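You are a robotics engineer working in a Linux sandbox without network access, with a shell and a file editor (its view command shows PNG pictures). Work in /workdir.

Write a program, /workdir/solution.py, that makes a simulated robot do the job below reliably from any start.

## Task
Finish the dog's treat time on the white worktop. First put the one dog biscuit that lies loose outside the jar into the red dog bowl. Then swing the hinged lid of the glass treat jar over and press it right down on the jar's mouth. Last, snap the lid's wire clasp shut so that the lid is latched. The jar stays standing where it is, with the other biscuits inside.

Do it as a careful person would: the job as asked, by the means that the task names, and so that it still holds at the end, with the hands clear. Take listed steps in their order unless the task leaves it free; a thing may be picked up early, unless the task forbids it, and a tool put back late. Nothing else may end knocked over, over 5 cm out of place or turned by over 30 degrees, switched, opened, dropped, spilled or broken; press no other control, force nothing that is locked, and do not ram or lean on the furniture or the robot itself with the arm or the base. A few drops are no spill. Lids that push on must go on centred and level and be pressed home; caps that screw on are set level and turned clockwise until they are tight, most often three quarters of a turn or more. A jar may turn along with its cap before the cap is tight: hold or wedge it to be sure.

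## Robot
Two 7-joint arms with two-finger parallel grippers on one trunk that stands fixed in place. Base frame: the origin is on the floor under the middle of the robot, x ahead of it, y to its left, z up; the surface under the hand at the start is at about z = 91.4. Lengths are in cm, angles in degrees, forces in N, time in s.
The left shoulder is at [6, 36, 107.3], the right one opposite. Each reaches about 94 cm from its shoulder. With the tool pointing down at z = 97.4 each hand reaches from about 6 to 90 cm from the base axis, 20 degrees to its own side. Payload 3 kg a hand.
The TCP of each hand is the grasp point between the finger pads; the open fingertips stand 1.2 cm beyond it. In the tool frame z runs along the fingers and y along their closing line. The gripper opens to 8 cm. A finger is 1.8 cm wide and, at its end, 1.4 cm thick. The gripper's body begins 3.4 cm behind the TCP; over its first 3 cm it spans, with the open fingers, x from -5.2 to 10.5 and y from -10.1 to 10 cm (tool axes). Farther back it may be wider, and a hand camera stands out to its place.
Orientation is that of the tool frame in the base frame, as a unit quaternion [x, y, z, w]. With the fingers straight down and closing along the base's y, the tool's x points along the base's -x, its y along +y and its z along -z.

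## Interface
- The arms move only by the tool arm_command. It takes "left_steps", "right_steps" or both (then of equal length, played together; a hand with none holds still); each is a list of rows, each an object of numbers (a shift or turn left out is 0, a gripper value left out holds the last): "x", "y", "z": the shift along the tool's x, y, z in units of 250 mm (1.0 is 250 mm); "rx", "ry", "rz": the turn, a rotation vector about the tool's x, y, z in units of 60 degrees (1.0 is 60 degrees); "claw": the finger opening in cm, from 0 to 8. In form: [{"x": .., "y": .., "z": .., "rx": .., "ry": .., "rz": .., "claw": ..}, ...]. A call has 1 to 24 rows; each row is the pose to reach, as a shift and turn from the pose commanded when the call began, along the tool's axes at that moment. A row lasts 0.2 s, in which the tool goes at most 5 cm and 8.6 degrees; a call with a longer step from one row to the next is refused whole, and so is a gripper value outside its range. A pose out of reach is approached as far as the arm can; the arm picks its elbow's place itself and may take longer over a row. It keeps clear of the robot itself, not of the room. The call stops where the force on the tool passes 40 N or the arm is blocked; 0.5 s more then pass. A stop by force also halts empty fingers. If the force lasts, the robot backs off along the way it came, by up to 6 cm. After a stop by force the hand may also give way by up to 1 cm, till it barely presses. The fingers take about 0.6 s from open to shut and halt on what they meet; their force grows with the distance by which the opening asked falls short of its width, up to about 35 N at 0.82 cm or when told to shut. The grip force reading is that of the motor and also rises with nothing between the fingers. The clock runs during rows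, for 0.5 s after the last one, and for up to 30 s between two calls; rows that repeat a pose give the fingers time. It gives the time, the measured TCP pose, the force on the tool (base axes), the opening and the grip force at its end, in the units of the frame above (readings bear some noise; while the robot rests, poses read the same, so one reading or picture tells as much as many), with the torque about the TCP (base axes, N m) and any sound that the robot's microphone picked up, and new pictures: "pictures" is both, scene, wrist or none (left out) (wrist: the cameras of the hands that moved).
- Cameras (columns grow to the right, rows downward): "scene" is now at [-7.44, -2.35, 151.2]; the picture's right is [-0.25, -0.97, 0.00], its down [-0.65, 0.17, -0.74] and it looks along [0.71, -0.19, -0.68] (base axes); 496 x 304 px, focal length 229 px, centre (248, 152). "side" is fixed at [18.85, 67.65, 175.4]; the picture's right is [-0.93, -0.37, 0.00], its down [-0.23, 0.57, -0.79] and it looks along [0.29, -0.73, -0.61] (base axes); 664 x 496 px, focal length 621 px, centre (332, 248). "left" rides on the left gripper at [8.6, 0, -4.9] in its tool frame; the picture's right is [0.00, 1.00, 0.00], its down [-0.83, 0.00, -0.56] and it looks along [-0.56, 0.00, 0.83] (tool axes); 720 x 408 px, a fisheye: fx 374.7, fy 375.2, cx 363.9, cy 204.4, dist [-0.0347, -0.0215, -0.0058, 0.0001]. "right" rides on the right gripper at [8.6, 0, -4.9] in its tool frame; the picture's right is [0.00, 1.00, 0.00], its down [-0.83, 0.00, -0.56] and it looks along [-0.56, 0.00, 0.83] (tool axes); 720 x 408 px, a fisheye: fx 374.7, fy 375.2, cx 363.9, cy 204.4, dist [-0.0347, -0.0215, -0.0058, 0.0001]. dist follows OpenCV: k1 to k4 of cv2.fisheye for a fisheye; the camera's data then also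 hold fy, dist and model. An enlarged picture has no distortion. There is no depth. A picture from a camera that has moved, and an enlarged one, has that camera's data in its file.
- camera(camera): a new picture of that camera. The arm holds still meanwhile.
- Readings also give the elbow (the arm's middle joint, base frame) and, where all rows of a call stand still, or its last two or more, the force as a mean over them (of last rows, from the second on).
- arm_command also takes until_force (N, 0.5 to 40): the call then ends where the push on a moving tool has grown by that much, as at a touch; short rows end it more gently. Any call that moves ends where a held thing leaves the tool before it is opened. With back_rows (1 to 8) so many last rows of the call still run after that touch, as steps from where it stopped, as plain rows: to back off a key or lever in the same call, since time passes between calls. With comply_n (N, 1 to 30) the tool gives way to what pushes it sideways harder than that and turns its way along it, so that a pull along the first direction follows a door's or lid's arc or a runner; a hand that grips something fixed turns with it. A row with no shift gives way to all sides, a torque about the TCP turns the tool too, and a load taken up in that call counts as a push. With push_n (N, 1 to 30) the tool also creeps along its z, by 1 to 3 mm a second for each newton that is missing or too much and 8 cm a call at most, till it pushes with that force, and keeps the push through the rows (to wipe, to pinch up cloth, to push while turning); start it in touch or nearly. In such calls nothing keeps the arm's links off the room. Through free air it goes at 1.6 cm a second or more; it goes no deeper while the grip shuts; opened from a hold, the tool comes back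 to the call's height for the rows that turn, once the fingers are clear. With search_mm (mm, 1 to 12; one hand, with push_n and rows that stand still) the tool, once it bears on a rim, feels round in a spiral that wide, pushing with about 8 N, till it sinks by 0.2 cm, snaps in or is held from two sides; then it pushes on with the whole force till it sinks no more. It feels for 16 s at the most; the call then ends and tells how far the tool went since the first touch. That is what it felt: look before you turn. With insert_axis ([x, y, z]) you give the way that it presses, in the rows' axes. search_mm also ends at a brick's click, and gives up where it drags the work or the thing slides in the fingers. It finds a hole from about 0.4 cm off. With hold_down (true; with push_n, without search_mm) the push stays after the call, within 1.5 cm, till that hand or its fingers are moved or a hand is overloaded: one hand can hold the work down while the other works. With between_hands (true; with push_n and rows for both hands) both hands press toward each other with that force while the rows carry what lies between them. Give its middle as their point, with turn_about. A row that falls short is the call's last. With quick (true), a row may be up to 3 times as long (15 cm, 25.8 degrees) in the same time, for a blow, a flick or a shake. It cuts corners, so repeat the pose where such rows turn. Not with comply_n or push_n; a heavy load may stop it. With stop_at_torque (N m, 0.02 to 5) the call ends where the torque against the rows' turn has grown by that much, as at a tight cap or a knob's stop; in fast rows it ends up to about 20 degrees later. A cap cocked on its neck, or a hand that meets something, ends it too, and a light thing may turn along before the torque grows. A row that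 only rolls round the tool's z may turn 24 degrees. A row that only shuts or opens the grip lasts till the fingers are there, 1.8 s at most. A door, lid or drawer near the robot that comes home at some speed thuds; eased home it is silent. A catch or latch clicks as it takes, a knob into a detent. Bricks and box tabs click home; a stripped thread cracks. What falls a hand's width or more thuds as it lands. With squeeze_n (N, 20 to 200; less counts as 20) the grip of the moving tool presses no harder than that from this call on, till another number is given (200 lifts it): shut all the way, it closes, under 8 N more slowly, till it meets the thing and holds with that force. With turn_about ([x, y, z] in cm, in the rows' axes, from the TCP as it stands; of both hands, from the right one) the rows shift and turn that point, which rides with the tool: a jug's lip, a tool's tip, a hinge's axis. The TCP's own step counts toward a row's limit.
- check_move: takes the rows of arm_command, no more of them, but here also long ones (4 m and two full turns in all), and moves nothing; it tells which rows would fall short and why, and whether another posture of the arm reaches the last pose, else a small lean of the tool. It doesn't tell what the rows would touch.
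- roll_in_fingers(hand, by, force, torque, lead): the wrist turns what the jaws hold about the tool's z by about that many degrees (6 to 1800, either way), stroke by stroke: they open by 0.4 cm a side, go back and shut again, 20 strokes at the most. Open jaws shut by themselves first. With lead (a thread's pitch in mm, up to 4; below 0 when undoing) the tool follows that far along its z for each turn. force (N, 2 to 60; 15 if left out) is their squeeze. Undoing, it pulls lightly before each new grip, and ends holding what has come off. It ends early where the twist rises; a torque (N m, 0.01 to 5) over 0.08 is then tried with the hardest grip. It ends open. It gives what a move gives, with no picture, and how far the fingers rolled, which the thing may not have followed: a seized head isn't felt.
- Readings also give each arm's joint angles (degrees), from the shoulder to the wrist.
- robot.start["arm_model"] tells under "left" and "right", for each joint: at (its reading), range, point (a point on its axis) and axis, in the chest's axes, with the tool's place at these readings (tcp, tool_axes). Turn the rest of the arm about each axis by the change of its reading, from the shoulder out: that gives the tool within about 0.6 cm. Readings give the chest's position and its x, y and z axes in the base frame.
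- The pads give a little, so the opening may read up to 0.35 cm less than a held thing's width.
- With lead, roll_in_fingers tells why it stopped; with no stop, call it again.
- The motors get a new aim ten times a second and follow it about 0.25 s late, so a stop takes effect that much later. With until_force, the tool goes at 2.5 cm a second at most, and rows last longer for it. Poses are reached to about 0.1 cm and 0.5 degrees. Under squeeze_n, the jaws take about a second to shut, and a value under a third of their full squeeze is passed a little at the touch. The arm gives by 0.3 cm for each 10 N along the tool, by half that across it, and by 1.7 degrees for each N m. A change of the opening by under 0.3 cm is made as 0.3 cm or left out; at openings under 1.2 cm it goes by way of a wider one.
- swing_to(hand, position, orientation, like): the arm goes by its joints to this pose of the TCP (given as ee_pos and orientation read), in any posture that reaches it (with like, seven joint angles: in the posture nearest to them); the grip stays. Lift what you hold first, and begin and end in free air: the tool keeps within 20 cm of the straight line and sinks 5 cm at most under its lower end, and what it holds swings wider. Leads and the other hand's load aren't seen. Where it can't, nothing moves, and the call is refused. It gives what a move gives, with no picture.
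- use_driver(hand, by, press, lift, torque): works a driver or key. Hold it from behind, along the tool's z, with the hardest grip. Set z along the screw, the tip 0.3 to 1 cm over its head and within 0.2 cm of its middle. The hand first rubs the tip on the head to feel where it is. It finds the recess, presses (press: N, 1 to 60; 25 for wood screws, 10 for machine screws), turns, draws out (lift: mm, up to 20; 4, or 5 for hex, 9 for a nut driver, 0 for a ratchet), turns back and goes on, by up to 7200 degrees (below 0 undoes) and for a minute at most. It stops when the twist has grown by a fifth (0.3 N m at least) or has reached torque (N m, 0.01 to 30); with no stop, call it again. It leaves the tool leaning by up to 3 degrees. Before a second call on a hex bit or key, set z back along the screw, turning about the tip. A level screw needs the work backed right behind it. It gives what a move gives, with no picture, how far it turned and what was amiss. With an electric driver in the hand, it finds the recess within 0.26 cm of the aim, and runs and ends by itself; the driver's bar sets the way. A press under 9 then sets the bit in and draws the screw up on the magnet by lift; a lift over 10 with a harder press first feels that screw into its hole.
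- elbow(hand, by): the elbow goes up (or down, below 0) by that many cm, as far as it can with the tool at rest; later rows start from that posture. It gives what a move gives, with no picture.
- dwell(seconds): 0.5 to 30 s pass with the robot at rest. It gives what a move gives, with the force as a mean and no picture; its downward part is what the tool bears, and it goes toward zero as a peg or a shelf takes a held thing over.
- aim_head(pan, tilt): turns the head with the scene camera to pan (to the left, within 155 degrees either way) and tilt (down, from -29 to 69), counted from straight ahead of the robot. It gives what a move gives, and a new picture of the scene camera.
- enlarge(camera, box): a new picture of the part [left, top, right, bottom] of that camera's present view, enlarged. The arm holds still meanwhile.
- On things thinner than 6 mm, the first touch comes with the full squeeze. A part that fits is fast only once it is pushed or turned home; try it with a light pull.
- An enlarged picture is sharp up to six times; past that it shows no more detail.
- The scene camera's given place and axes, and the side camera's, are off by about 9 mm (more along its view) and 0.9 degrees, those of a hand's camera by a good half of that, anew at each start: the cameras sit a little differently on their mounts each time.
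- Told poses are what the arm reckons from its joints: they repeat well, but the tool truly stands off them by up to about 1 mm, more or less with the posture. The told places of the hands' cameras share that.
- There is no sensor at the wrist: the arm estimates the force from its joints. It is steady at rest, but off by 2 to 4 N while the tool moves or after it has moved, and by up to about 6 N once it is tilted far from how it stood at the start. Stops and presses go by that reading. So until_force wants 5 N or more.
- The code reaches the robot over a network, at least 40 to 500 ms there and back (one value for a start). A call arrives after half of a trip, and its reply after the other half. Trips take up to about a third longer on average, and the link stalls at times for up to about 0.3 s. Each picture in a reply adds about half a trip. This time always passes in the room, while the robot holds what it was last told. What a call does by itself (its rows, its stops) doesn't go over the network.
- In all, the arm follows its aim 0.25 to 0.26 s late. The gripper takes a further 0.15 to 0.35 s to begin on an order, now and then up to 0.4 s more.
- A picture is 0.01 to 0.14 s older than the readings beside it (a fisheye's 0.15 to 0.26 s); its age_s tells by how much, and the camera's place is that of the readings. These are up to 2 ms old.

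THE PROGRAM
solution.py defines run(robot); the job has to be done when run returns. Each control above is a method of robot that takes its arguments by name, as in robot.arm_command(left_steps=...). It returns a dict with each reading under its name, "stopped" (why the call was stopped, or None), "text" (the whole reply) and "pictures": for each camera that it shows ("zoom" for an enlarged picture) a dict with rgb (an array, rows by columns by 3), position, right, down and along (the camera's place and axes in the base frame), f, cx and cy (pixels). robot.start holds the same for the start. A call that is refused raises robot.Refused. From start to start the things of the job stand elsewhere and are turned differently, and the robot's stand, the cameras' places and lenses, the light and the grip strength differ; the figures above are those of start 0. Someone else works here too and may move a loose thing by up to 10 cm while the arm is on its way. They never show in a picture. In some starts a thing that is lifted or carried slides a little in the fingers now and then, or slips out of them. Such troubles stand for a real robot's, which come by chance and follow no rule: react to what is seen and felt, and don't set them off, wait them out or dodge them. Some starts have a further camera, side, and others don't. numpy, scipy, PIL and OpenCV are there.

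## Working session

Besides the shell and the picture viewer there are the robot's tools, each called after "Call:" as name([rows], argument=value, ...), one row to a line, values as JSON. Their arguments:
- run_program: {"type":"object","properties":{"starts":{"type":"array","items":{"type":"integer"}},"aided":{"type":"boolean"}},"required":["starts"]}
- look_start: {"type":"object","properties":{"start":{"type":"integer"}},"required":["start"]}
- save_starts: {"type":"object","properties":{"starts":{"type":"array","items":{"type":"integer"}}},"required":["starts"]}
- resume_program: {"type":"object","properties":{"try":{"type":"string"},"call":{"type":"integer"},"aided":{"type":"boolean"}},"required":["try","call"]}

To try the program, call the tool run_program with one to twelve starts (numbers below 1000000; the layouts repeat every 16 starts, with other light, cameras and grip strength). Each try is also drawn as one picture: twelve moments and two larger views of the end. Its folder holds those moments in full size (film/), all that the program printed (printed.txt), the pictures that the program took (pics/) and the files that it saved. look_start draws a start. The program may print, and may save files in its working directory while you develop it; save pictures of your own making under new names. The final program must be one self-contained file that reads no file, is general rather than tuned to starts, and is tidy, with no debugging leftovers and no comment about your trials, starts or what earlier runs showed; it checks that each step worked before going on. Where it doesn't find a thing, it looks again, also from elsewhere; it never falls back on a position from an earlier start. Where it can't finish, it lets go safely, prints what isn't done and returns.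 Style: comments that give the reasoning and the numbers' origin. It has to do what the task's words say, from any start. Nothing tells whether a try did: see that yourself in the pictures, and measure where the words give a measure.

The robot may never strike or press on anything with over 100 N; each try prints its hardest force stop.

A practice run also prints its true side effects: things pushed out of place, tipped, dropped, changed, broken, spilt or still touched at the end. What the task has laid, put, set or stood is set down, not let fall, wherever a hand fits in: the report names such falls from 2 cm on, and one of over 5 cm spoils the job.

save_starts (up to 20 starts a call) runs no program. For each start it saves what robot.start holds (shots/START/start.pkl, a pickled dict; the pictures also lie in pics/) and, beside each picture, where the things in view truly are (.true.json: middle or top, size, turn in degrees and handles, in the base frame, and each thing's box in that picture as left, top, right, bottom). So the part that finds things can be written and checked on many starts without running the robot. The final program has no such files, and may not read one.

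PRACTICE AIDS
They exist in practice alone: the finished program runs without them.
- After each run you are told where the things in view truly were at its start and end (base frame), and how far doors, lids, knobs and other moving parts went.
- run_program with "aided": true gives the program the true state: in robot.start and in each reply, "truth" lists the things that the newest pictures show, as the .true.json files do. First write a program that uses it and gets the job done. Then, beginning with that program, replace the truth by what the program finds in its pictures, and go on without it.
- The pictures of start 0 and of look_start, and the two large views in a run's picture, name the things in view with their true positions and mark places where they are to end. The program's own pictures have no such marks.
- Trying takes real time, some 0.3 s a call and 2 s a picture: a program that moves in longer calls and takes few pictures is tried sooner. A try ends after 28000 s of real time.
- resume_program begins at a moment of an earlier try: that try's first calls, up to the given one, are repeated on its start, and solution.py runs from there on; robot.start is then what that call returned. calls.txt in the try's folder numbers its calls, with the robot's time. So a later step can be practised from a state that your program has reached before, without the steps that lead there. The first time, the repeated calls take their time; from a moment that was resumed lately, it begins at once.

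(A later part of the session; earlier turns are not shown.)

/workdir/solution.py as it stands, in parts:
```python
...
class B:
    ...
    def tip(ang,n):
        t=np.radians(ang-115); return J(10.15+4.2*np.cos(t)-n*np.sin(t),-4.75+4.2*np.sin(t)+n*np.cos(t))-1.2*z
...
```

```bash
cd /workdir; cat > dev/motion.py <<'EOF'
import cv2
import numpy as np
from scipy import ndimage
from scipy.optimize import least_squares
from scipy.spatial.transform import Rotation

UP = np.array([0.0, 0.0, 1.0])
TABLE = 91.4
TIP = 1.2

class GiveUp(Exception):
    pass

def orient(heading, pitch):
    h, p = np.radians([heading, pitch])
    z = np.array([np.cos(p) * np.cos(h), np.cos(p) * np.sin(h), -np.sin(p)])
    y = np.array([-np.sin(h), np.cos(h), 0.0])
    return Rotation.from_matrix(np.column_stack([np.cross(y, z), y, z]))

def polar(angle):
    return np.array([np.cos(np.radians(angle)), np.sin(np.radians(angle))])

class Arms:
    def __init__(self, robot):
        self.robot = robot
        self.state = robot.start
    def pose(self, hand):
        return np.array(self.state[hand + "_ee_pos"]), Rotation.from_quat(self.state[hand + "_orientation"])
    def force(self, hand):
        return np.array(self.state[hand + "_contact_force"])
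    def send(self, rows, **options):
        self.state = self.robot.arm_command(**{h + "_steps": r for h, r in rows.items()}, **options)
        return not self.state["stopped"]
    @staticmethod
    def row(start, goal, claw=None):
        back = start[1].inv()
        values = np.r_[back.apply(goal[0] - start[0]) / 25, (back * goal[1]).as_rotvec(degrees=True) / 60]
        row = dict(zip(("x", "y", "z", "rx", "ry", "rz"), values.tolist()))
        return row if claw is None else {**row, "claw": claw}
    def follow(self, paths, step=3.5, turn=7.0, claw=None, **options):
        here = {h: self.pose(h) for h in paths}
        dense = {h: [] for h in paths}
        for goals in zip(*paths.values()):
            legs = {h: (p - here[h][0], (here[h][1].inv() * r).as_rotvec()) for h, (p, r) in zip(paths, goals)}
            n = max(int(max(np.linalg.norm(d) / step, np.degrees(np.linalg.norm(w)) / turn)) + 1 for d, w in legs.values())
            for h, (d, w) in legs.items():
                dense[h] += [(here[h][0] + d * k / n, here[h][1] * Rotation.from_rotvec(w * k / n)) for k in range(1, n + 1)]
                here[h] = dense[h][-1]
        for k in range(0, len(next(iter(dense.values()))), 24):
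            rows = {h: [self.row(self.pose(h), goal, claw) for goal in dense[h][k:k + 24]] for h in paths}
            if not self.send(rows, **options):
                return False
        return True
    def go(self, hand, *poses, **options):
        return self.follow({hand: poses}, **options)
    def nudge(self, hand, shift, rows=1, **options):
        here = self.pose(hand)
        return self.send({hand: [self.row(here, (here[0] + shift * k / rows, here[1])) for k in range(1, rows + 1)]}, **options)

class Jar:
    def __init__(self, x, y, z, heading):
        self.hinge = np.array([x, y, z]); self.heading = heading
        self.front = np.r_[-polar(heading), 0.0]
        self.left = np.r_[polar(heading + 90), 0.0]
    def at(self, front, up, left=0.0):
        return self.hinge + front * self.front + up * UP + left * self.left
    def on_lid(self, angle, along, above, left=0.0):
        return self.at(*(along * polar(angle - 28) + above * polar(angle + 62)), left)
    def tool(self, turn, pitch):
        return orient(self.heading + turn, pitch)

def by_tip(point, rotation, edge=0.0):
    return point - rotation.apply([edge, 0, TIP]), rotation

def by_camera(point, rotation, distance):
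    return point - rotation.apply(np.array([8.6, 0, -4.9]) + distance * np.array([-0.49, 0, 0.87])), rotation
EOF
cat > dev/e5.py <<'EOF'
import json
def run(robot):
    A=Arms(robot); T={}
    def upd(r):
        for t in r.get('truth',[]): T[t['name']]=t
    upd(robot.start)
    lid=T['treat jar lid']; jar=Jar(*lid['pivot'],44.0)
    def st(tag,cam=None,q=False):
        l=A.state; upd(l); o=[]
        if cam: upd(robot.camera(camera=cam))
        for h in('left','right'):
            p,R=A.pose(h); tip=p+R.apply([0,0,1.2])-jar.hinge; F=A.force(h)
            o+=[h[0],np.round([tip@jar.front,tip[2],tip@jar.left],2).tolist(),np.round([F@jar.front,F[2],F@jar.left],1).tolist()]
        print(tag,*o,l['stopped'],l.get('heard'),'lid',T['treat jar lid']['now'],'clasp',T['jar clasp']['now'],T['treat jar lid']['pivot'])
        print('Q',json.dumps([tag,l['left_joint angles'],l['right_joint angles'],l['left_width'],l['right_width']]),file=log)
    log=open('joints.txt','w')
    # biscuit
    b=T['spare dog biscuit']; c=np.array(b['centre']); h=(b['yaw']+70)%180-70; R=orient(h,90)
    A.go('right',(np.r_[c[:2],TABLE+16],R),claw=6.0); st('high','right')
    A.go('right',(np.r_[c[:2],TABLE+7],R)); st('hover','right')
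    A.go('right',(np.r_[c[:2],TABLE+1.55],R),step=0.6,until_force=8); st('down','right')
    A.send({'right':[{'claw':0.0}]},squeeze_n=20); print('width',A.state['right_width'],A.state['right_gripper_force'])
    A.go('right',(np.r_[c[:2],TABLE+10],R),step=1.5); st('up','right'); print('width',A.state['right_width'])
    w=np.array(T['dog food bowl']['centre']); R=orient(0,90)
    A.go('right',(np.r_[w[:2],TABLE+10],R),step=2.5); st('bowl','right'); print('width',A.state['right_width'])
    A.go('right',(np.r_[w[:2],TABLE+5.5+3.4+0.7-6.2+6.2-6.8+6.8-6.0-0.9+0.0],R),step=0.6,until_force=6); st('in','right'); print(A.pose('right')[0],T['spare dog biscuit'])
    A.send({'right':[{'claw':5.0}]}); st('open')
    A.go('right',(np.r_[w[:2],TABLE+12],R),step=1.5); st('out','right'); print(T['spare dog biscuit'])
    A.go('right',(np.r_[w[:2]-[6,0],TABLE+26],R),claw=0.0); st('out2','right')
    # looks
    g=jar.on_lid(150,5.6,-0.1)
    A.go('left',(np.r_[A.pose('left')[0][:2],128],orient(0,80)),by_camera(g,jar.tool(-15,38),27),claw=0.0); st('L1','left')
    A.go('left',by_camera(g,jar.tool(-65,38),25)); st('L2','left')
    RL=jar.tool(-90,15)
    A.go('left',by_tip(jar.at(0,8,14),jar.tool(-90,25)),by_tip(jar.on_lid(150,8,5.0,9),RL)); st('Lbeside')
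    A.go('right',by_camera(g,jar.tool(-15,38),27)); st('R1','right')
    A.go('right',by_camera(g,jar.tool(35,30),25)); st('R2','right')
    A.go('right',by_camera(g,jar.tool(15,15),25)); st('R3','right')
    def catch(angle):
        s=np.clip((100-angle)/110,0,1)
        return by_tip(jar.on_lid(angle,12.7+1.7*s,0),jar.tool(20,10+10*s),-0.9)
    push=lambda angle: by_tip(jar.on_lid(angle,8,3.4,2),RL)
    A.go('right',catch(105),step=2); st('catch')
    A.go('left',by_tip(jar.on_lid(150,8,5.0,2),RL),step=1,until_force=8); st('behind')
    A.go('left',*[push(x) for x in range(150,114,-4)]); st('tipped','left')
    for x0 in (110,100,90):
        xs=[x0,x0-3,x0-6,x0-9]
        A.follow({'left':[push(x) for x in xs],'right':[catch(x-10) for x in xs]}); st(('both',xs[-1]))
    robot.camera(camera='side')
    A.go('left',by_tip(jar.at(0,9,9),jar.tool(-90,30))); st('Laway','left')
    for x0 in (70,50,30,10):
        A.go('right',*[catch(x) for x in np.arange(x0-2.5,x0-21,-2.5)]); st(('lower',x0-20),'left' if x0 in(50,10) else None)
    A.go('right',catch(-13),catch(-16)); st('lowered')
    RR=jar.tool(0,20)
    A.go('right',by_tip(jar.at(17,-10),jar.tool(10,20)),by_tip(jar.at(19,-5),RR)); st('Raway','right')
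    RV=jar.tool(-90,90)
    A.go('left',by_tip(jar.at(2.3,5,5),jar.tool(-90,60)),by_tip(jar.at(2.3,2.4),RV)); st('above','left')
    A.go('left',by_tip(jar.at(2.3,-0.2),RV),step=0.15,until_force=6); st('touch')
    A.send({'left':[{}]*10},push_n=28,hold_down=True); st('hold')
    def clasp(ang,n):
        return by_tip(jar.at(*(np.array([10.18,-4.8])+4.2*polar(ang-118)+n*polar(ang-28))),RR)
    A.go('right',clasp(80,2.2),step=1.5); st('over')
    A.go('right',*[clasp(x,1.0) for x in range(75,8,-5)],step=0.5); st('near')
    d=np.r_[-jar.front[:2]*np.cos(.2),np.sin(.2)]
    for k in range(20):
        A.nudge('right',d*0.1); st(('snap',k))
        if A.state.get('heard') or A.force('right')@jar.front>28: break
    A.nudge('right',-d*1.0,5); st('off')
    A.go('right',by_tip(jar.at(18,-6),RR)); st('clear','right')
    A.nudge('left',UP*3,10); st('lift')
    A.go('left',by_tip(jar.at(8,8,12),jar.tool(-80,45))); st('end','left')
    log.close()
EOF
sed -i 's/TABLE+5.5+3.4+0.7-6.2+6.2-6.8+6.8-6.0-0.9+0.0/TABLE+2.8/' dev/e5.py
cat dev/motion.py dev/e5.py > solution.py
```

```text
(no output)
```

Call:
run_program(starts=[0], aided=true)

```text
start 0: the program ran to its end; ended at 100 s after 70 calls; force stops 0; side effects: none; picture: runs/007_start0/film.png
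truly, at the start (base frame, cm): spare dog biscuit middle [33.9, 3.7, 92.0], turned 159.0 degrees; dog food bowl middle [36.1, -27.5, 94.1], turned 161.0 degrees; treat jar lid middle [74.8, 15.5, 119.1], turned to 150.0 degrees (shut 0.0, open 150.0); jar clasp middle [77.4, 18.0, 126.3], turned to 75.0 degrees (shut 0.0, open 75.0)
truly, at the end (base frame, cm): spare dog biscuit middle [36.1, -27.6, 93.0], turned 180.0 degrees; dog food bowl middle [36.1, -27.5, 94.1], turned 161.0 degrees; treat jar lid middle [68.4, 9.3, 113.1], turned to -0.0 degrees (shut 0.0, open 150.0); jar clasp middle [65.6, 6.6, 108.0], turned to 0.0 degrees (shut 0.0, open 75.0); dog biscuit middle [66.8, 9.4, 101.7], turned -44.0 degrees; dog biscuit middle [66.1, 10.9, 99.6], turned 76.0 degrees; snap hook middle [60.8, 4.4, 93.1], turned -122.0 degrees; dog biscuit middle [69.1, 7.0, 96.8], turned -31.0 degrees; dotted dog lead middle [63.1, -7.2, 93.0], its own corners [[59.3, 0.6, 91.5], [63.4, -11.8, 91.5], [63.4, -11.8, 94.5], [59.3, 0.6, 94.5]], 19% lying open; dog biscuit middle [67.3, 11.1, 97.9], turned 159.0 degrees; dog biscuit middle [69.8, 11.5, 100.5], turned -50.0 degrees; dog biscuit middle [66.8, 9.4, 95.7], turned 69.0 degrees; dog biscuit middle [66.4, 13.8, 99.0], turned -127.0 degrees; dog biscuit middle [71.8, 8.0, 98.2], turned -117.0 degrees; dog biscuit middle [70.1, 6.6, 94.6], turned -35.0 degrees; dog biscuit middle [65.7, 13.0, 95.9], turned -106.0 degrees
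truly, parts that move: treat jar lid turns from 0 (shut) to 150 (open) degrees: 150 at the start, -0 to 150 on the way, -0 at the end; jar clasp turns from 0 (shut) to 75 (open) degrees: 75 at the start, 0 to 75 on the way, 0 at the end; left drawer slides from 0 (shut) to 420 (open) mm: 0 at the start, 0 to 0 on the way, 0 at the end; crate bolt slides from 0 (shut) to 43 (open) mm: 0 at the start, 0 to 0 on the way, 0 at the end; right drawer slides from 0 (shut) to 420 (open) mm: 0 at the start, 0 to 0 on the way, 0 at the end; left sunglasses arm turns from 0 (shut) to 87 (open) degrees: -0 at the start, -0 to -0 on the way, -0 at the end; right sunglasses arm turns from 0 (shut) to 87 (open) degrees: -0 at the start, -0 to -0 on the way, -0 at the end
 the tool changed by as much as was asked; the commanded pose now lies on the row's line, as far along as the tool got None lid -0.0 clasp 75.0 [72.2, 13.0, 114.9]
hold l [2.31, 0.91, 0.02] [1.1, 27.3, -1.6] r [19.09, -4.99, 0.06] [1.1, 0.8, -1.7] None None lid -0.0 clasp 74.9 [72.2, 13.0, 114.9]
over l [2.31, 0.91, 0.02] [1.3, 27.1, -1.9] r [14.83, -5.69, -0.02] [0.3, -0.1, -1.6] None None lid -0.0 clasp 74.9 [72.2, 13.0, 114.9]
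near l [2.31, 0.91, 0.02] [1.4, 27.5, -1.7] r [9.83, -9.1, 0.01] [0.3, -0.3, -0.4] None None lid -0.0 clasp 6.1 [72.2, 13.0, 114.9]
('snap', 0) l [2.31, 0.91, 0.02] [1.2, 27.4, -1.6] r [9.76, -9.05, 0.01] [0.1, -0.1, -0.6] None None lid -0.0 clasp 6.0 [72.2, 13.0, 114.9]
('snap', 1) l [2.31, 0.91, 0.02] [1.2, 27.5, -1.5] r [9.62, -9.08, -0.03] [2.3, -0.8, -0.6] None None lid -0.0 clasp 5.5 [72.2, 13.0, 114.9]
('snap', 2) l [2.31, 0.91, 0.02] [0.8, 27.5, -1.7] r [9.58, -9.09, -0.0] [3.6, -1.1, -0.4] None None lid -0.0 clasp 5.2 [72.2, 13.0, 114.9]
('snap', 3) l [2.3, 0.91, 0.03] [0.7, 27.3, -1.6] r [9.54, -9.16, -0.05] [4.7, -1.6, -0.4] None None lid -0.0 clasp 4.9 [72.2, 13.0, 114.9]
('snap', 4) l [2.29, 0.91, 0.02] [0.5, 27.3, -1.8] r [9.5, -9.18, -0.07] [6.5, -2.5, -0.3] None None lid -0.0 clasp 4.5 [72.2, 13.0, 114.9]
('snap', 5) l [2.29, 0.91, 0.02] [0.5, 27.1, -1.8] r [9.47, -9.22, -0.1] [7.1, -2.6, -0.1] None None lid -0.0 clasp 4.4 [72.2, 13.0, 114.9]
('snap', 6) l [2.28, 0.91, 0.03] [0.4, 27.2, -1.7] r [9.41, -9.22, -0.09] [9.0, -3.4, -0.1] None None lid -0.0 clasp 3.9 [72.2, 13.0, 114.9]
('snap', 7) l [2.28, 0.91, 0.02] [0.2, 27.1, -1.9] r [9.39, -9.24, -0.08] [9.5, -3.6, -0.2] None None lid -0.0 clasp 3.8 [72.2, 13.0, 114.9]
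('snap', 8) l [2.28, 0.91, 0.02] [0.2, 27.2, -1.8] r [9.23, -9.23, -0.06] [7.7, -3.4, -0.1] None None lid -0.0 clasp 1.4 [72.2, 13.0, 114.9]
('snap', 9) l [2.27, 0.91, 0.03] [-0.0, 27.2, -1.7] r [9.12, -9.25, -0.05] [8.1, -3.6, -0.3] None click lid -0.0 clasp 0.1 [72.2, 13.0, 114.9]
off l [2.27, 0.91, 0.03] [0.4, 27.3, -1.4] r [9.71, -9.06, -0.04] [-0.9, 0.0, -0.3] None None lid -0.0 clasp 0.0 [72.2, 13.0, 114.9]
clear l [2.27, 0.91, 0.03] [-0.8, 26.2, -1.9] r [18.1, -6.15, 0.03] [0.4, 0.5, 0.2] None None lid -0.0 clasp 0.0 [72.2, 13.0, 114.9]
lift l [2.32, 2.3, -0.02] [-0.5, 1.4, -2.6] r [17.97, -6.16, -0.02] [0.3, 0.6, 0.3] None None lid -0.0 clasp 0.0 [72.2, 13.0, 114.9]
end l [8.0, 7.99, 12.0] [0.1, 1.9, 0.8] r [17.97, -6.14, 0.05] [0.4, 0.3, 0.1] None None lid -0.0 clasp 0.0 [72.2, 13.0, 114.9]
```

```bash
cd /workdir; head -32 runs/007_start0/printed.txt | cut -c1-260; ls runs/007_start0 ; ls runs/007_start0/pics | grep png | tr '\n' ' '; cut -c1-150 runs/007_start0/joints.txt | sed -n '9,28p'
```

```text
high l [27.93, 32.94, 34.8] [-0.6, 0.0, 1.4] r [34.03, -8.7, 19.99] [0.8, -0.1, -0.1] None None lid 150.0 clasp 75.0 [72.2, 13.0, 114.9]
hover l [27.91, 32.94, 34.81] [-1.5, 0.0, 1.2] r [33.9, -17.73, 19.82] [0.8, 1.4, 0.1] None None lid 150.0 clasp 75.0 [72.2, 13.0, 114.9]
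down l [27.9, 32.94, 34.81] [-1.7, -0.1, 1.1] r [34.07, -23.11, 19.86] [-0.1, 1.3, 0.8] None None lid 150.0 clasp 75.0 [72.2, 13.0, 114.9]
width 2.95 19.5
up l [27.89, 32.94, 34.79] [-2.1, 0.2, 1.3] r [33.98, -14.66, 19.92] [1.1, -0.6, 0.1] None None lid 150.0 clasp 75.0 [72.2, 13.0, 114.9]
width 2.95
bowl l [27.88, 32.94, 34.81] [-2.7, 0.3, 0.3] r [54.0, -14.65, -4.13] [-1.0, 0.3, 1.1] None None lid 150.0 clasp 75.0 [72.2, 13.0, 114.9]
width 2.95
in l [27.88, 32.93, 34.8] [-2.5, -0.3, -0.3] r [54.07, -21.92, -4.04] [-0.5, -0.3, 0.8] None None lid 150.0 clasp 75.0 [72.2, 13.0, 114.9]
[ 36.11 -27.47  94.18] {'name': 'spare dog biscuit', 'centre': [36.1, -27.5, 93.2], 'size': [4.1, 3.1, 1.3], 'yaw': -180.0, 'tilt': 0, 'foot_top_z': [92.6, 93.9]}
open l [27.9, 32.94, 34.8] [-2.5, -0.2, -0.3] r [54.08, -21.92, -4.07] [-0.4, -0.2, 0.9] None None lid 150.0 clasp 75.0 [72.2, 13.0, 114.9]
out l [27.88, 32.93, 34.78] [-2.2, -0.1, -0.6] r [54.12, -12.72, -4.07] [0.2, 0.8, 0.9] None None lid 150.0 clasp 75.0 [72.2, 13.0, 114.9]
{'name': 'spare dog biscuit', 'centre': [36.1, -27.6, 93.0], 'size': [4.1, 3.1, 1.3], 'yaw': 180.0, 'tilt': 0, 'foot_top_z': [92.4, 93.7]}
out2 l [27.91, 32.94, 34.79] [-1.5, 0.4, -0.5] r [58.43, 1.35, 0.16] [-0.3, -0.9, 0.4] None None lid 150.0 clasp 75.0 [72.2, 13.0, 114.9]
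L1 l [13.05, 11.83, 4.35] [0.0, 2.9, 1.3] r [58.38, 1.35, 0.14] [-1.0, 0.7, 1.1] None None lid 150.0 clasp 75.0 [72.2, 13.0, 114.9]
L2 l [3.29, 11.58, 13.21] [1.2, 4.4, -0.4] r [58.39, 1.34, 0.17] [-0.8, 0.8, 0.9] None None lid 150.0 clasp 75.0 [72.2, 13.0, 114.9]
Lbeside l [-8.52, 4.08, 8.98] [2.8, 4.9, 2.9] r [58.42, 1.34, 0.15] [-1.3, 0.7, -0.3] None None lid 150.0 clasp 75.0 [72.2, 13.0, 114.9]
R1 l [-8.44, 4.13, 8.98] [1.9, 4.4, 3.4] r [13.11, 11.93, 4.22] [0.5, 0.4, 0.1] None None lid 150.0 clasp 75.0 [72.2, 13.0, 114.9]
R2 l [-8.5, 4.11, 8.96] [1.2, 5.2, 2.9] r [9.68, 9.55, -8.81] [-0.6, -0.1, -0.1] None None lid 150.0 clasp 75.0 [72.2, 13.0, 114.9]
R3 l [-8.46, 4.12, 8.99] [1.5, 4.9, 3.6] r [12.63, 5.26, -4.17] [0.6, -0.6, -0.9] None None lid 150.0 clasp 75.0 [72.2, 13.0, 114.9]
catch l [-8.45, 4.12, 8.96] [2.2, 5.4, 3.1] r [3.02, 11.44, -0.02] [0.6, -0.8, -0.4] None None lid 150.0 clasp 75.0 [72.2, 13.0, 114.9]
behind l [-8.45, 4.14, 2.02] [1.9, 5.1, 2.4] r [3.04, 11.45, -0.04] [0.9, -0.9, -0.7] None None lid 150.0 clasp 75.0 [72.2, 13.0, 114.9]
tipped l [-3.53, 7.89, 2.01] [2.2, 4.9, 1.6] r [3.03, 11.43, -0.06] [0.8, -1.1, -0.7] None None lid 119.2 clasp 75.0 [72.2, 13.0, 114.9]
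('both', 101) l [-0.87, 8.76, 2.02] [1.3, 3.9, 1.4] r [5.97, 10.52, -0.09] [0.7, -0.6, -0.6] None None lid 99.5 clasp 75.0 [72.2, 13.0, 114.9]
('both', 91) l [0.59, 8.67, 1.94] [2.0, 4.6, 1.4] r [8.02, 9.51, -0.02] [0.3, -0.2, -0.5] None None lid 82.4 clasp 75.0 [72.2, 13.0, 114.9]
('both', 81) l [2.11, 8.42, 2.0] [1.4, 6.0, 1.7] r [9.76, 8.13, -0.07] [0.5, -0.6, -0.5] None None lid 73.7 clasp 75.0 [72.2, 13.0, 114.9]
Laway l [0.05, 8.98, 9.0] [2.2, 3.6, 2.4] r [9.73, 8.09, -0.08] [-0.1, -0.2, -1.5] None None lid 73.7 clasp 75.0 [72.2, 13.0, 114.9]
('lower', 50) l [0.01, 9.03, 9.02] [2.4, 4.3, 2.2] r [12.8, 4.22, -0.05] [0.6, -1.6, 0.4] None None lid 53.7 clasp 75.0 [72.2, 13.0, 114.9]
('lower', 30) l [0.01, 9.02, 9.02] [2.0, 4.4, 2.2] r [14.01, -0.4, -0.14] [0.5, 0.5, -0.9] None None lid 34.3 clasp 75.0 [72.2, 13.0, 114.9]
('lower', 10) l [0.01, 9.02, 9.02] [2.0, 4.3, 2.2] r [13.65, -5.21, -0.04] [0.0, -0.4, 0.1] None None lid 15.0 clasp 75.0 [72.2, 13.0, 114.9]
('lower', -10) l [0.02, 9.02, 9.01] [2.9, 4.2, 1.5] r [11.62, -9.76, -0.07] [-0.2, -0.1, -1.0] None thud lid -0.0 clasp 75.0 [72.2, 13.0, 114.9]
lowered l [0.02, 9.03, 9.03] [3.0, 4.7, 1.4] r [10.67, -10.79, -0.12] [-0.0, -0.5, -0.6] None None lid -0.0 clasp 75.0 [72.2, 13.0, 114.9]
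calls.txt
film
film.png
joints.txt
pics
printed.txt
solution.py
000_left.png 000_right.png 000_scene.png 000_side.png 002_right.png 004_right.png 007_right.png 010_right.png 013_right.png 015_right.png 019_right.png 021_right.png 024_left.png 026_left.png 030_right.png 033_right.png 035_right.png 040_left.png 045_side.png 047_left.png 051_left.png 055_left.png 058_right.png 061_left.png 082_right.png 086_left.png Q ["out2", [20.2, -25.5, 9.2, 76.4, 5.1, 128.7, 31.6], [16.0, -57.0, 2.4, 149.3, 1.9, 87.7, 17.1], 7.99, 1.94]
Q ["L1", [-14.0, -6.7, 51.8, 105.8, -47.8, 63.9, 84.3], [15.9, -57.0, 2.4, 149.3, 1.9, 87.6, 17.1], 0.0, 0.0]
Q ["L2", [26.6, -22.9, -9.8, 134.5, 2.3, 16.1, -7.4], [16.0, -57.0, 2.4, 149.3, 1.9, 87.6, 17.1], 0.0, 0.0]
Q ["Lbeside", [102.6, -52.0, -81.6, 124.8, 21.8, 0.7, -75.8], [15.9, -57.0, 2.4, 149.3, 1.9, 87.6, 17.1], 0.0, 0.0]
Q ["R1", [102.6, -51.9, -81.5, 124.9, 21.8, 0.5, -75.7], [13.9, -1.5, 24.3, 110.8, -19.6, 20.4, 24.9], 0.0, 0.0]
Q ["R2", [102.6, -51.9, -81.5, 124.9, 21.8, 0.5, -75.7], [1.1, 17.5, 22.3, 86.7, 55.3, 53.2, -84.1], 0.0, 0.0]
Q ["R3", [102.6, -52.0, -81.5, 124.9, 21.8, 0.6, -75.7], [1.5, 5.2, 29.2, 110.2, 103.5, 27.1, -115.7], 0.0, 0.0]
Q ["catch", [102.6, -51.9, -81.5, 124.9, 21.7, 0.5, -75.7], [9.2, 20.1, 30.6, 87.8, 88.6, 23.2, -104.0], 0.0, 0.0]
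Q ["behind", [117.8, -50.1, -90.0, 114.1, 21.5, -0.6, -74.0], [9.2, 20.1, 30.6, 87.9, 88.8, 23.2, -104.3], 0.0, 0.0]
Q ["tipped", [114.6, -43.8, -84.1, 118.4, 24.1, -3.5, -69.0], [9.2, 20.1, 30.6, 87.9, 88.8, 23.2, -104.3], 0.0, 0.0]
Q [["both", 101], [113.2, -42.3, -81.2, 120.8, 24.8, -4.9, -67.5], [6.1, 14.6, 31.3, 95.3, 95.7, 25.2, -109.9], 0.0, 0.0]
Q [["both", 91], [113.1, -41.8, -80.0, 122.4, 25.1, -6.6, -66.9], [4.9, 10.8, 31.1, 100.3, 96.5, 26.4, -109.6], 0.0, 0.0]
Q [["both", 81], [113.0, -41.7, -78.9, 124.2, 25.4, -8.6, -66.5], [3.8, 8.0, 30.8, 104.8, 100.0, 28.2, -112.7], 0.0, 0.0]
Q ["Laway", [81.7, -27.5, -61.3, 126.8, 23.6, 15.1, -55.0], [3.8, 8.1, 30.8, 104.7, 99.8, 28.2, -112.6], 0.0, 0.0]
Q [["lower", 50], [81.7, -27.4, -61.4, 126.8, 23.6, 15.1, -55.0], [2.6, 4.3, 30.1, 112.7, 104.8, 30.5, -118.3], 0.0, 0.0]
Q [["lower", 30], [81.7, -27.4, -61.3, 126.8, 23.6, 15.1, -55.0], [2.5, 5.3, 29.6, 116.5, 107.3, 31.7, -122.9], 0.0, 0.0]
Q [["lower", 10], [81.7, -27.4, -61.4, 126.8, 23.6, 15.1, -55.0], [3.6, 9.8, 29.4, 116.5, 111.0, 29.6, -129.8], 0.0, 0.0]
Q [["lower", -10], [81.7, -27.4, -61.3, 126.8, 23.6, 15.1, -55.0], [5.5, 17.5, 28.8, 112.4, 111.1, 27.7, -133.5], 0.0, 0.0]
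Q ["lowered", [81.7, -27.4, -61.3, 126.8, 23.6, 15.1, -55.0], [6.4, 20.0, 28.5, 110.4, 112.8, 26.6, -136.2], 0.0, 0.0]
Q ["Raway", [81.7, -27.5, -61.3, 126.8, 23.6, 15.1, -55.0], [7.8, 0.6, 27.8, 122.6, 149.0, 14.8, -152.9], 0.0, 0.0]
```

View /workdir/runs/007_start0/film.png

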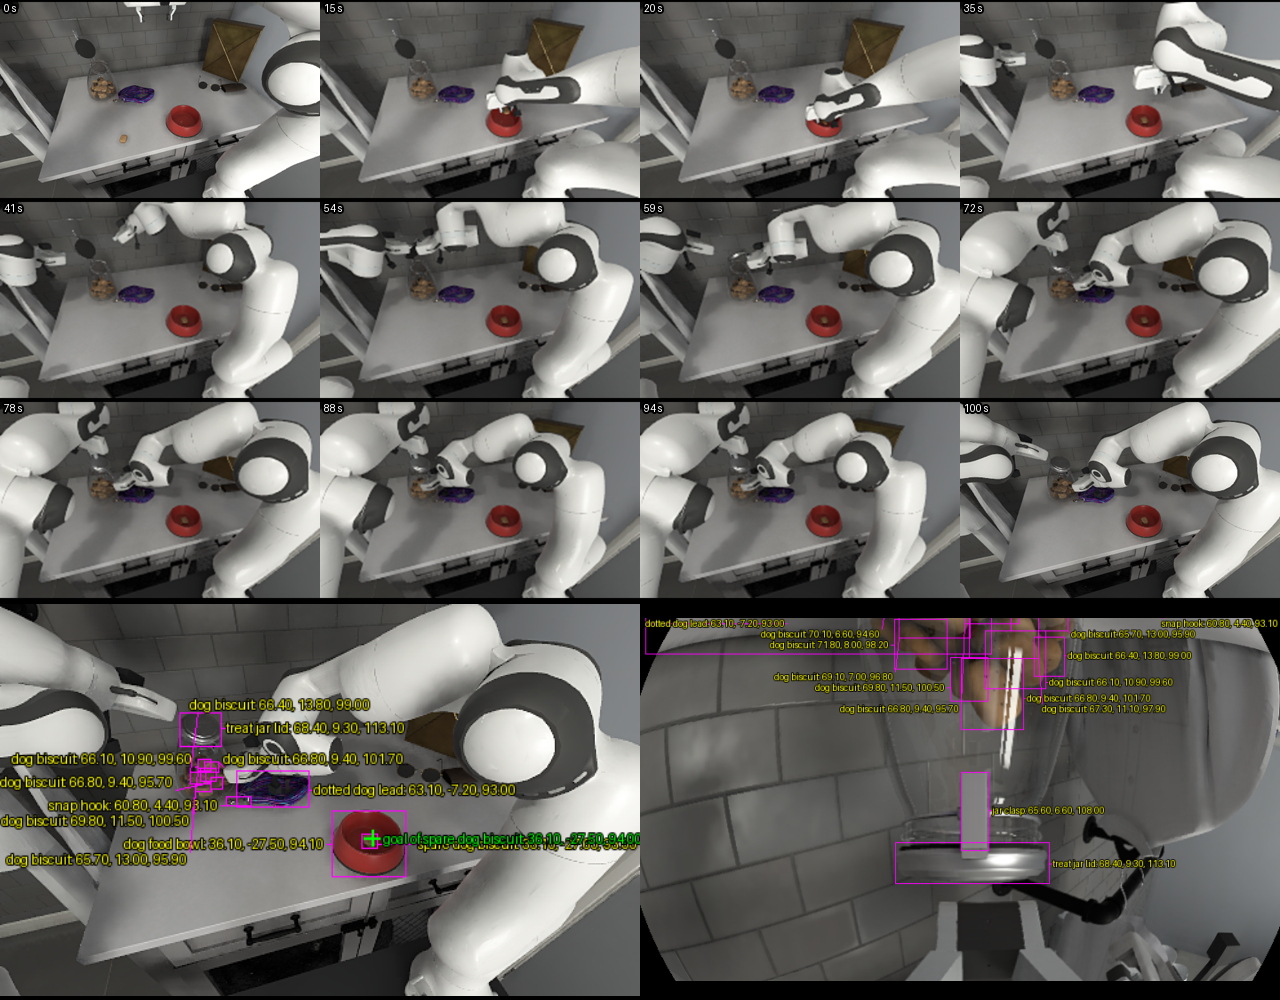

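```bash
cd /workdir; python3 - <<'EOF'
s=open('dev/e5.py').read()
s=s.replace("import json\n","import json,builtins\n")
s=s.replace("    A=Arms(robot); T={}\n","    A=Arms(robot); T={}; out=open('log.txt','w')\n    def print(*a,file=None): builtins.print(*a,file=file or out,flush=True)\n")
s=s.replace("12.7+1.7*s","12.7+1.2*s")
s=s.replace("for x0 in (70,50,30,10):","for x0 in (70,50,30):")
s=s.replace("    A.go('right',catch(-13),catch(-16)); st('lowered')\n","""    for x0 in (10,6,2,-2,-6,-10):
        A.go('right',*[catch(x0-k*0.8) for k in range(1,6)]); st(('ease',x0-4))
""")
s=s.replace("RR=jar.tool(0,20)","RR=jar.tool(12,22)").replace("by_tip(jar.at(17,-10),jar.tool(10,20))","by_tip(jar.at(17,-10),RR)")
s=s.replace("A.nudge('right',d*0.1)","A.nudge('right',d*0.12)").replace("d=np.r_[-jar.front[:2]*np.cos(.2),np.sin(.2)]","d=np.r_[-jar.front[:2]*np.cos(.3),np.sin(.3)]")
s=s.replace("if A.state.get('heard') or","if A.state.get('heard')=='click' or")
s=s.replace("    # biscuit\n","    A.state=robot.aim_head(pan=8,tilt=30)\n    robot.enlarge(camera='scene',box=[148,60,348,183])\n")
open('dev/e5.py','w').write(s)
EOF
cat dev/motion.py dev/e5.py > solution.py
```

```text
(no output)
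```

Call:
run_program(starts=[1,3,6,7,9], aided=true)

```text
start 1: the program ran to its end; ended at 101 s after 76 calls; force stops 0; side effects: none; picture: runs/008_start1/film.png
truly, at the start (base frame, cm): spare dog biscuit middle [42.7, -4.2, 92.0], turned 167.0 degrees; dog food bowl middle [34.1, -39.8, 94.1], turned 47.0 degrees; treat jar lid middle [74.8, 10.5, 119.1], turned to 150.0 degrees (shut 0.0, open 150.0); jar clasp middle [77.4, 13.0, 126.3], turned to 75.0 degrees (shut 0.0, open 75.0)
truly, at the end (base frame, cm): spare dog biscuit middle [34.2, -39.8, 93.0], turned -180.0 degrees; dog food bowl middle [34.1, -39.8, 94.1], turned 47.0 degrees; treat jar lid middle [68.4, 4.4, 113.1], turned to -0.0 degrees (shut 0.0, open 150.0); jar clasp middle [65.6, 1.6, 108.0], turned to 0.0 degrees (shut 0.0, open 75.0); dog biscuit middle [66.8, 4.4, 101.7], turned -45.0 degrees; dog biscuit middle [66.1, 5.9, 99.6], turned 76.0 degrees; snap hook middle [60.8, -0.6, 93.1], turned -122.0 degrees; dog biscuit middle [69.2, 2.0, 96.7], turned -32.0 degrees; dotted dog lead middle [63.1, -12.2, 93.0], its own corners [[59.3, -4.4, 91.5], [63.4, -16.8, 91.5], [63.4, -16.8, 94.5], [59.3, -4.4, 94.5]], 19% lying open; dog biscuit middle [67.3, 6.1, 97.9], turned 159.0 degrees; dog biscuit middle [69.8, 6.5, 100.5], turned -51.0 degrees; dog biscuit middle [66.8, 4.4, 95.7], turned 69.0 degrees; dog biscuit middle [71.8, 3.0, 98.2], turned -117.0 degrees; dog biscuit middle [66.4, 8.8, 99.0], turned -127.0 degrees; dog biscuit middle [70.1, 1.7, 94.6], turned -35.0 degrees; dog biscuit middle [65.7, 8.0, 95.9], turned -106.0 degrees
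truly, parts that move: treat jar lid turns from 0 (shut) to 150 (open) degrees: 150 at the start, -0 to 150 on the way, -0 at the end; jar clasp turns from 0 (shut) to 75 (open) degrees: 75 at the start, -0 to 75 on the way, 0 at the end; left drawer slides from 0 (shut) to 420 (open) mm: 0 at the start, 0 to 0 on the way, 0 at the end; right drawer slides from 0 (shut) to 420 (open) mm: 0 at the start, 0 to 0 on the way, 0 at the end; left sunglasses arm turns from 0 (shut) to 87 (open) degrees: -0 at the start, -0 to -0 on the way, -0 at the end; crate bolt slides from 0 (shut) to 43 (open) mm: 0 at the start, 0 to 0 on the way, 0 at the end; right sunglasses arm turns from 0 (shut) to 87 (open) degrees: -0 at the start, -0 to -0 on the way, -0 at the end

start 3: the program ran to its end; ended at 107 s after 76 calls; force stops 0; side effects: none; picture: runs/008_start3/film.png
truly, at the start (base frame, cm): spare dog biscuit middle [31.5, 7.9, 92.0], turned 12.0 degrees; dog food bowl middle [40.5, -17.4, 94.1], turned 161.0 degrees; treat jar lid middle [79.8, 20.5, 119.1], turned to 150.0 degrees (shut 0.0, open 150.0); jar clasp middle [82.4, 23.0, 126.3], turned to 75.0 degrees (shut 0.0, open 75.0)
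truly, at the end (base frame, cm): spare dog biscuit middle [40.5, -17.4, 93.0], turned 0.0 degrees; dog food bowl middle [40.5, -17.4, 94.1], turned 161.0 degrees; treat jar lid middle [73.5, 14.4, 113.1], turned to -0.0 degrees (shut 0.0, open 150.0); jar clasp middle [70.6, 11.7, 108.0], turned to 0.0 degrees (shut 0.0, open 75.0); dog biscuit middle [71.8, 14.5, 101.7], turned -44.0 degrees; dog biscuit middle [71.2, 16.0, 99.6], turned 76.0 degrees; snap hook middle [65.9, 9.4, 93.1], turned -122.0 degrees; dog biscuit middle [74.2, 12.1, 96.7], turned -32.0 degrees; dotted dog lead middle [68.1, -2.2, 93.0], its own corners [[64.3, 5.6, 91.5], [68.4, -6.8, 91.5], [68.4, -6.8, 94.5], [64.3, 5.6, 94.5]], 19% lying open; dog biscuit middle [72.4, 16.2, 97.9], turned 159.0 degrees; dog biscuit middle [74.8, 16.6, 100.5], turned -50.0 degrees; dog biscuit middle [71.9, 14.5, 95.7], turned 69.0 degrees; dog biscuit middle [76.9, 13.1, 98.2], turned -116.0 degrees; dog biscuit middle [71.5, 18.9, 99.0], turned -126.0 degrees; dog biscuit middle [75.2, 11.7, 94.6], turned -34.0 degrees; dog biscuit middle [70.7, 18.1, 95.9], turned -105.0 degrees
truly, parts that move: treat jar lid turns from 0 (shut) to 150 (open) degrees: 150 at the start, -0 to 150 on the way, -0 at the end; jar clasp turns from 0 (shut) to 75 (open) degrees: 75 at the start, 0 to 75 on the way, 0 at the end; left drawer slides from 0 (shut) to 420 (open) mm: 0 at the start, 0 to 0 on the way, 0 at the end; crate bolt slides from 0 (shut) to 43 (open) mm: 0 at the start, 0 to 0 on the way, 0 at the end; right drawer slides from 0 (shut) to 420 (open) mm: 0 at the start, 0 to 0 on the way, 0 at the end; left sunglasses arm turns from 0 (shut) to 87 (open) degrees: -0 at the start, -0 to -0 on the way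, -0 at the end

start 6: the program ran to its end; ended at 110 s after 77 calls; force stops 0; side effects: none; picture: runs/008_start6/film.png
truly, at the start (base frame, cm): spare dog biscuit middle [42.5, -2.3, 92.0], turned -175.0 degrees; dog food bowl middle [40.0, -38.0, 94.1], turned 58.0 degrees; treat jar lid middle [79.8, 10.5, 119.1], turned to 150.0 degrees (shut 0.0, open 150.0); jar clasp middle [82.4, 13.0, 126.3], turned to 75.0 degrees (shut 0.0, open 75.0)
truly, at the end (base frame, cm): spare dog biscuit middle [39.8, -38.0, 93.0], turned 179.0 degrees; dog food bowl middle [40.0, -38.0, 94.1], turned 58.0 degrees; treat jar lid middle [73.6, 4.5, 113.1], turned to -0.0 degrees (shut 0.0, open 150.0); jar clasp middle [70.8, 1.6, 108.0], turned to 0.0 degrees (shut 0.0, open 75.0); dog biscuit middle [72.0, 4.5, 101.7], turned -43.0 degrees; dog biscuit middle [71.3, 6.0, 99.6], turned 77.0 degrees; snap hook middle [65.8, -0.6, 93.1], turned -122.0 degrees; dog biscuit middle [74.4, 2.1, 96.7], turned -30.0 degrees; dotted dog lead middle [68.1, -12.2, 93.0], its own corners [[64.3, -4.4, 91.5], [68.4, -16.8, 91.5], [68.4, -16.8, 94.5], [64.3, -4.4, 94.5]], 19% lying open; dog biscuit middle [72.4, 6.2, 97.9], turned 161.0 degrees; dog biscuit middle [74.9, 6.7, 100.5], turned -49.0 degrees; dog biscuit middle [72.0, 4.5, 95.7], turned 70.0 degrees; dog biscuit middle [71.5, 8.9, 99.0], turned -125.0 degrees; dog biscuit middle [77.0, 3.2, 98.2], turned -115.0 degrees; dog biscuit middle [75.3, 1.8, 94.6], turned -33.0 degrees; lead loop clamp middle [68.7, -16.8, 93.1], turned 63.0 degrees
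truly, parts that move: treat jar lid turns from 0 (shut) to 150 (open) degrees: 150 at the start, -0 to 150 on the way, -0 at the end; jar clasp turns from 0 (shut) to 75 (open) degrees: 75 at the start, 0 to 75 on the way, 0 at the end; left drawer slides from 0 (shut) to 420 (open) mm: 0 at the start, 0 to 0 on the way, 0 at the end; right drawer slides from 0 (shut) to 420 (open) mm: 0 at the start, 0 to 0 on the way, 0 at the end; left sunglasses arm turns from 0 (shut) to 87 (open) degrees: -0 at the start, -0 to -0 on the way, -0 at the end; right sunglasses arm turns from 0 (shut) to 87 (open) degrees: -0 at the start, -0 to -0 on the way, -0 at the end

start 7: the program ran to its end; ended at 110 s after 74 calls; force stops 0; side effects: none; picture: runs/008_start7/film.png
truly, at the start (base frame, cm): spare dog biscuit middle [51.6, -0.5, 92.0], turned 13.0 degrees; dog food bowl middle [44.4, -29.0, 94.1], turned -53.0 degrees; treat jar lid middle [79.8, 15.5, 119.1], turned to 150.0 degrees (shut 0.0, open 150.0); jar clasp middle [82.4, 18.0, 126.3], turned to 75.0 degrees (shut 0.0, open 75.0)
truly, at the end (base frame, cm): spare dog biscuit middle [44.5, -28.9, 93.0], turned 1.0 degrees; dog food bowl middle [44.4, -29.0, 94.1], turned -53.0 degrees; treat jar lid middle [73.4, 9.4, 113.1], turned to -0.0 degrees (shut 0.0, open 150.0); jar clasp middle [70.6, 6.6, 108.0], turned to 0.0 degrees (shut 0.0, open 75.0); dog biscuit middle [71.8, 9.4, 101.7], turned -44.0 degrees; dog biscuit middle [71.1, 10.9, 99.6], turned 76.0 degrees; snap hook middle [65.8, 4.4, 93.1], turned -122.0 degrees; dog biscuit middle [74.2, 7.0, 96.7], turned -32.0 degrees; dog biscuit middle [74.8, 11.5, 100.5], turned -51.0 degrees; dotted dog lead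 middle [68.1, -7.2, 93.0], its own corners [[64.3, 0.6, 91.5], [68.4, -11.8, 91.5], [68.4, -11.8, 94.5], [64.3, 0.6, 94.5]], 19% lying open; dog biscuit middle [72.3, 11.1, 97.9], turned 159.0 degrees; dog biscuit middle [71.8, 9.4, 95.7], turned 69.0 degrees; dog biscuit middle [71.4, 13.8, 99.0], turned -126.0 degrees; dog biscuit middle [76.8, 8.0, 98.2], turned -116.0 degrees; dog biscuit middle [75.8, 13.2, 99.0], turned 160.0 degrees; dog biscuit middle [75.1, 6.7, 94.6], turned -35.0 degrees
truly, parts that move: treat jar lid turns from 0 (shut) to 150 (open) degrees: 150 at the start, -0 to 150 on the way, -0 at the end; jar clasp turns from 0 (shut) to 75 (open) degrees: 75 at the start, -0 to 75 on the way, 0 at the end; left drawer slides from 0 (shut) to 420 (open) mm: 0 at the start, 0 to 0 on the way, 0 at the end; right drawer slides from 0 (shut) to 420 (open) mm: 0 at the start, 0 to 0 on the way, 0 at the end; right sunglasses arm turns from 0 (shut) to 87 (open) degrees: -0 at the start, -0 to -0 on the way, -0 at the end; left sunglasses arm turns from 0 (shut) to 87 (open) degrees: -0 at the start, -0 to -0 on the way, -0 at the end

start 9: the program ran to its end; ended at 119 s after 79 calls; force stops 0; side effects: biscuit was pushed out of place; picture: runs/008_start9/film.png
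truly, at the start (base frame, cm): spare dog biscuit middle [51.0, 6.7, 92.0], turned -44.0 degrees; dog food bowl middle [43.0, -11.1, 94.1], turned 107.0 degrees; treat jar lid middle [74.8, 20.5, 119.1], turned to 150.0 degrees (shut 0.0, open 150.0); jar clasp middle [77.4, 23.0, 126.3], turned to 75.0 degrees (shut 0.0, open 75.0)
truly, at the end (base frame, cm): spare dog biscuit middle [43.0, -11.1, 93.0], turned 1.0 degrees; dog food bowl middle [43.0, -11.1, 94.1], turned 107.0 degrees; treat jar lid middle [68.8, 14.8, 113.1], turned to -0.0 degrees (shut 0.0, open 150.0); jar clasp middle [65.9, 12.1, 108.0], turned to 0.0 degrees (shut 0.0, open 75.0); dog biscuit middle [68.9, 12.5, 99.1], turned 62.0 degrees; dog biscuit middle [66.5, 16.5, 99.6], turned 77.0 degrees; snap hook middle [60.8, 9.5, 93.1], turned -122.0 degrees; dotted dog lead middle [63.1, -2.2, 93.0], its own corners [[59.3, 5.6, 91.5], [63.4, -6.8, 91.5], [63.4, -6.8, 94.5], [59.3, 5.6, 94.5]], 19% lying open; dog biscuit middle [67.7, 16.6, 97.9], turned 158.0 degrees; dog biscuit middle [70.2, 12.1, 96.0], turned -33.0 degrees; dog biscuit middle [70.3, 17.0, 100.4], turned -52.0 degrees; dog biscuit middle [72.2, 13.5, 98.2], turned -109.0 degrees; dog biscuit middle [66.5, 19.5, 98.9], turned -123.0 degrees; dog biscuit middle [67.5, 14.4, 94.0], turned 80.0 degrees; lead loop clamp middle [63.7, -6.8, 93.1], turned 63.0 degrees; dog biscuit middle [70.4, 12.1, 94.6], turned -35.0 degrees
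truly, parts that move: treat jar lid turns from 0 (shut) to 150 (open) degrees: 150 at the start, -0 to 150 on the way, -0 at the end; jar clasp turns from 0 (shut) to 75 (open) degrees: 75 at the start, -0 to 75 on the way, 0 at the end; left drawer slides from 0 (shut) to 420 (open) mm: 0 at the start, 0 to 0 on the way, 0 at the end; crate bolt slides from 0 (shut) to 43 (open) mm: 0 at the start, 0 to 0 on the way, 0 at the end
```

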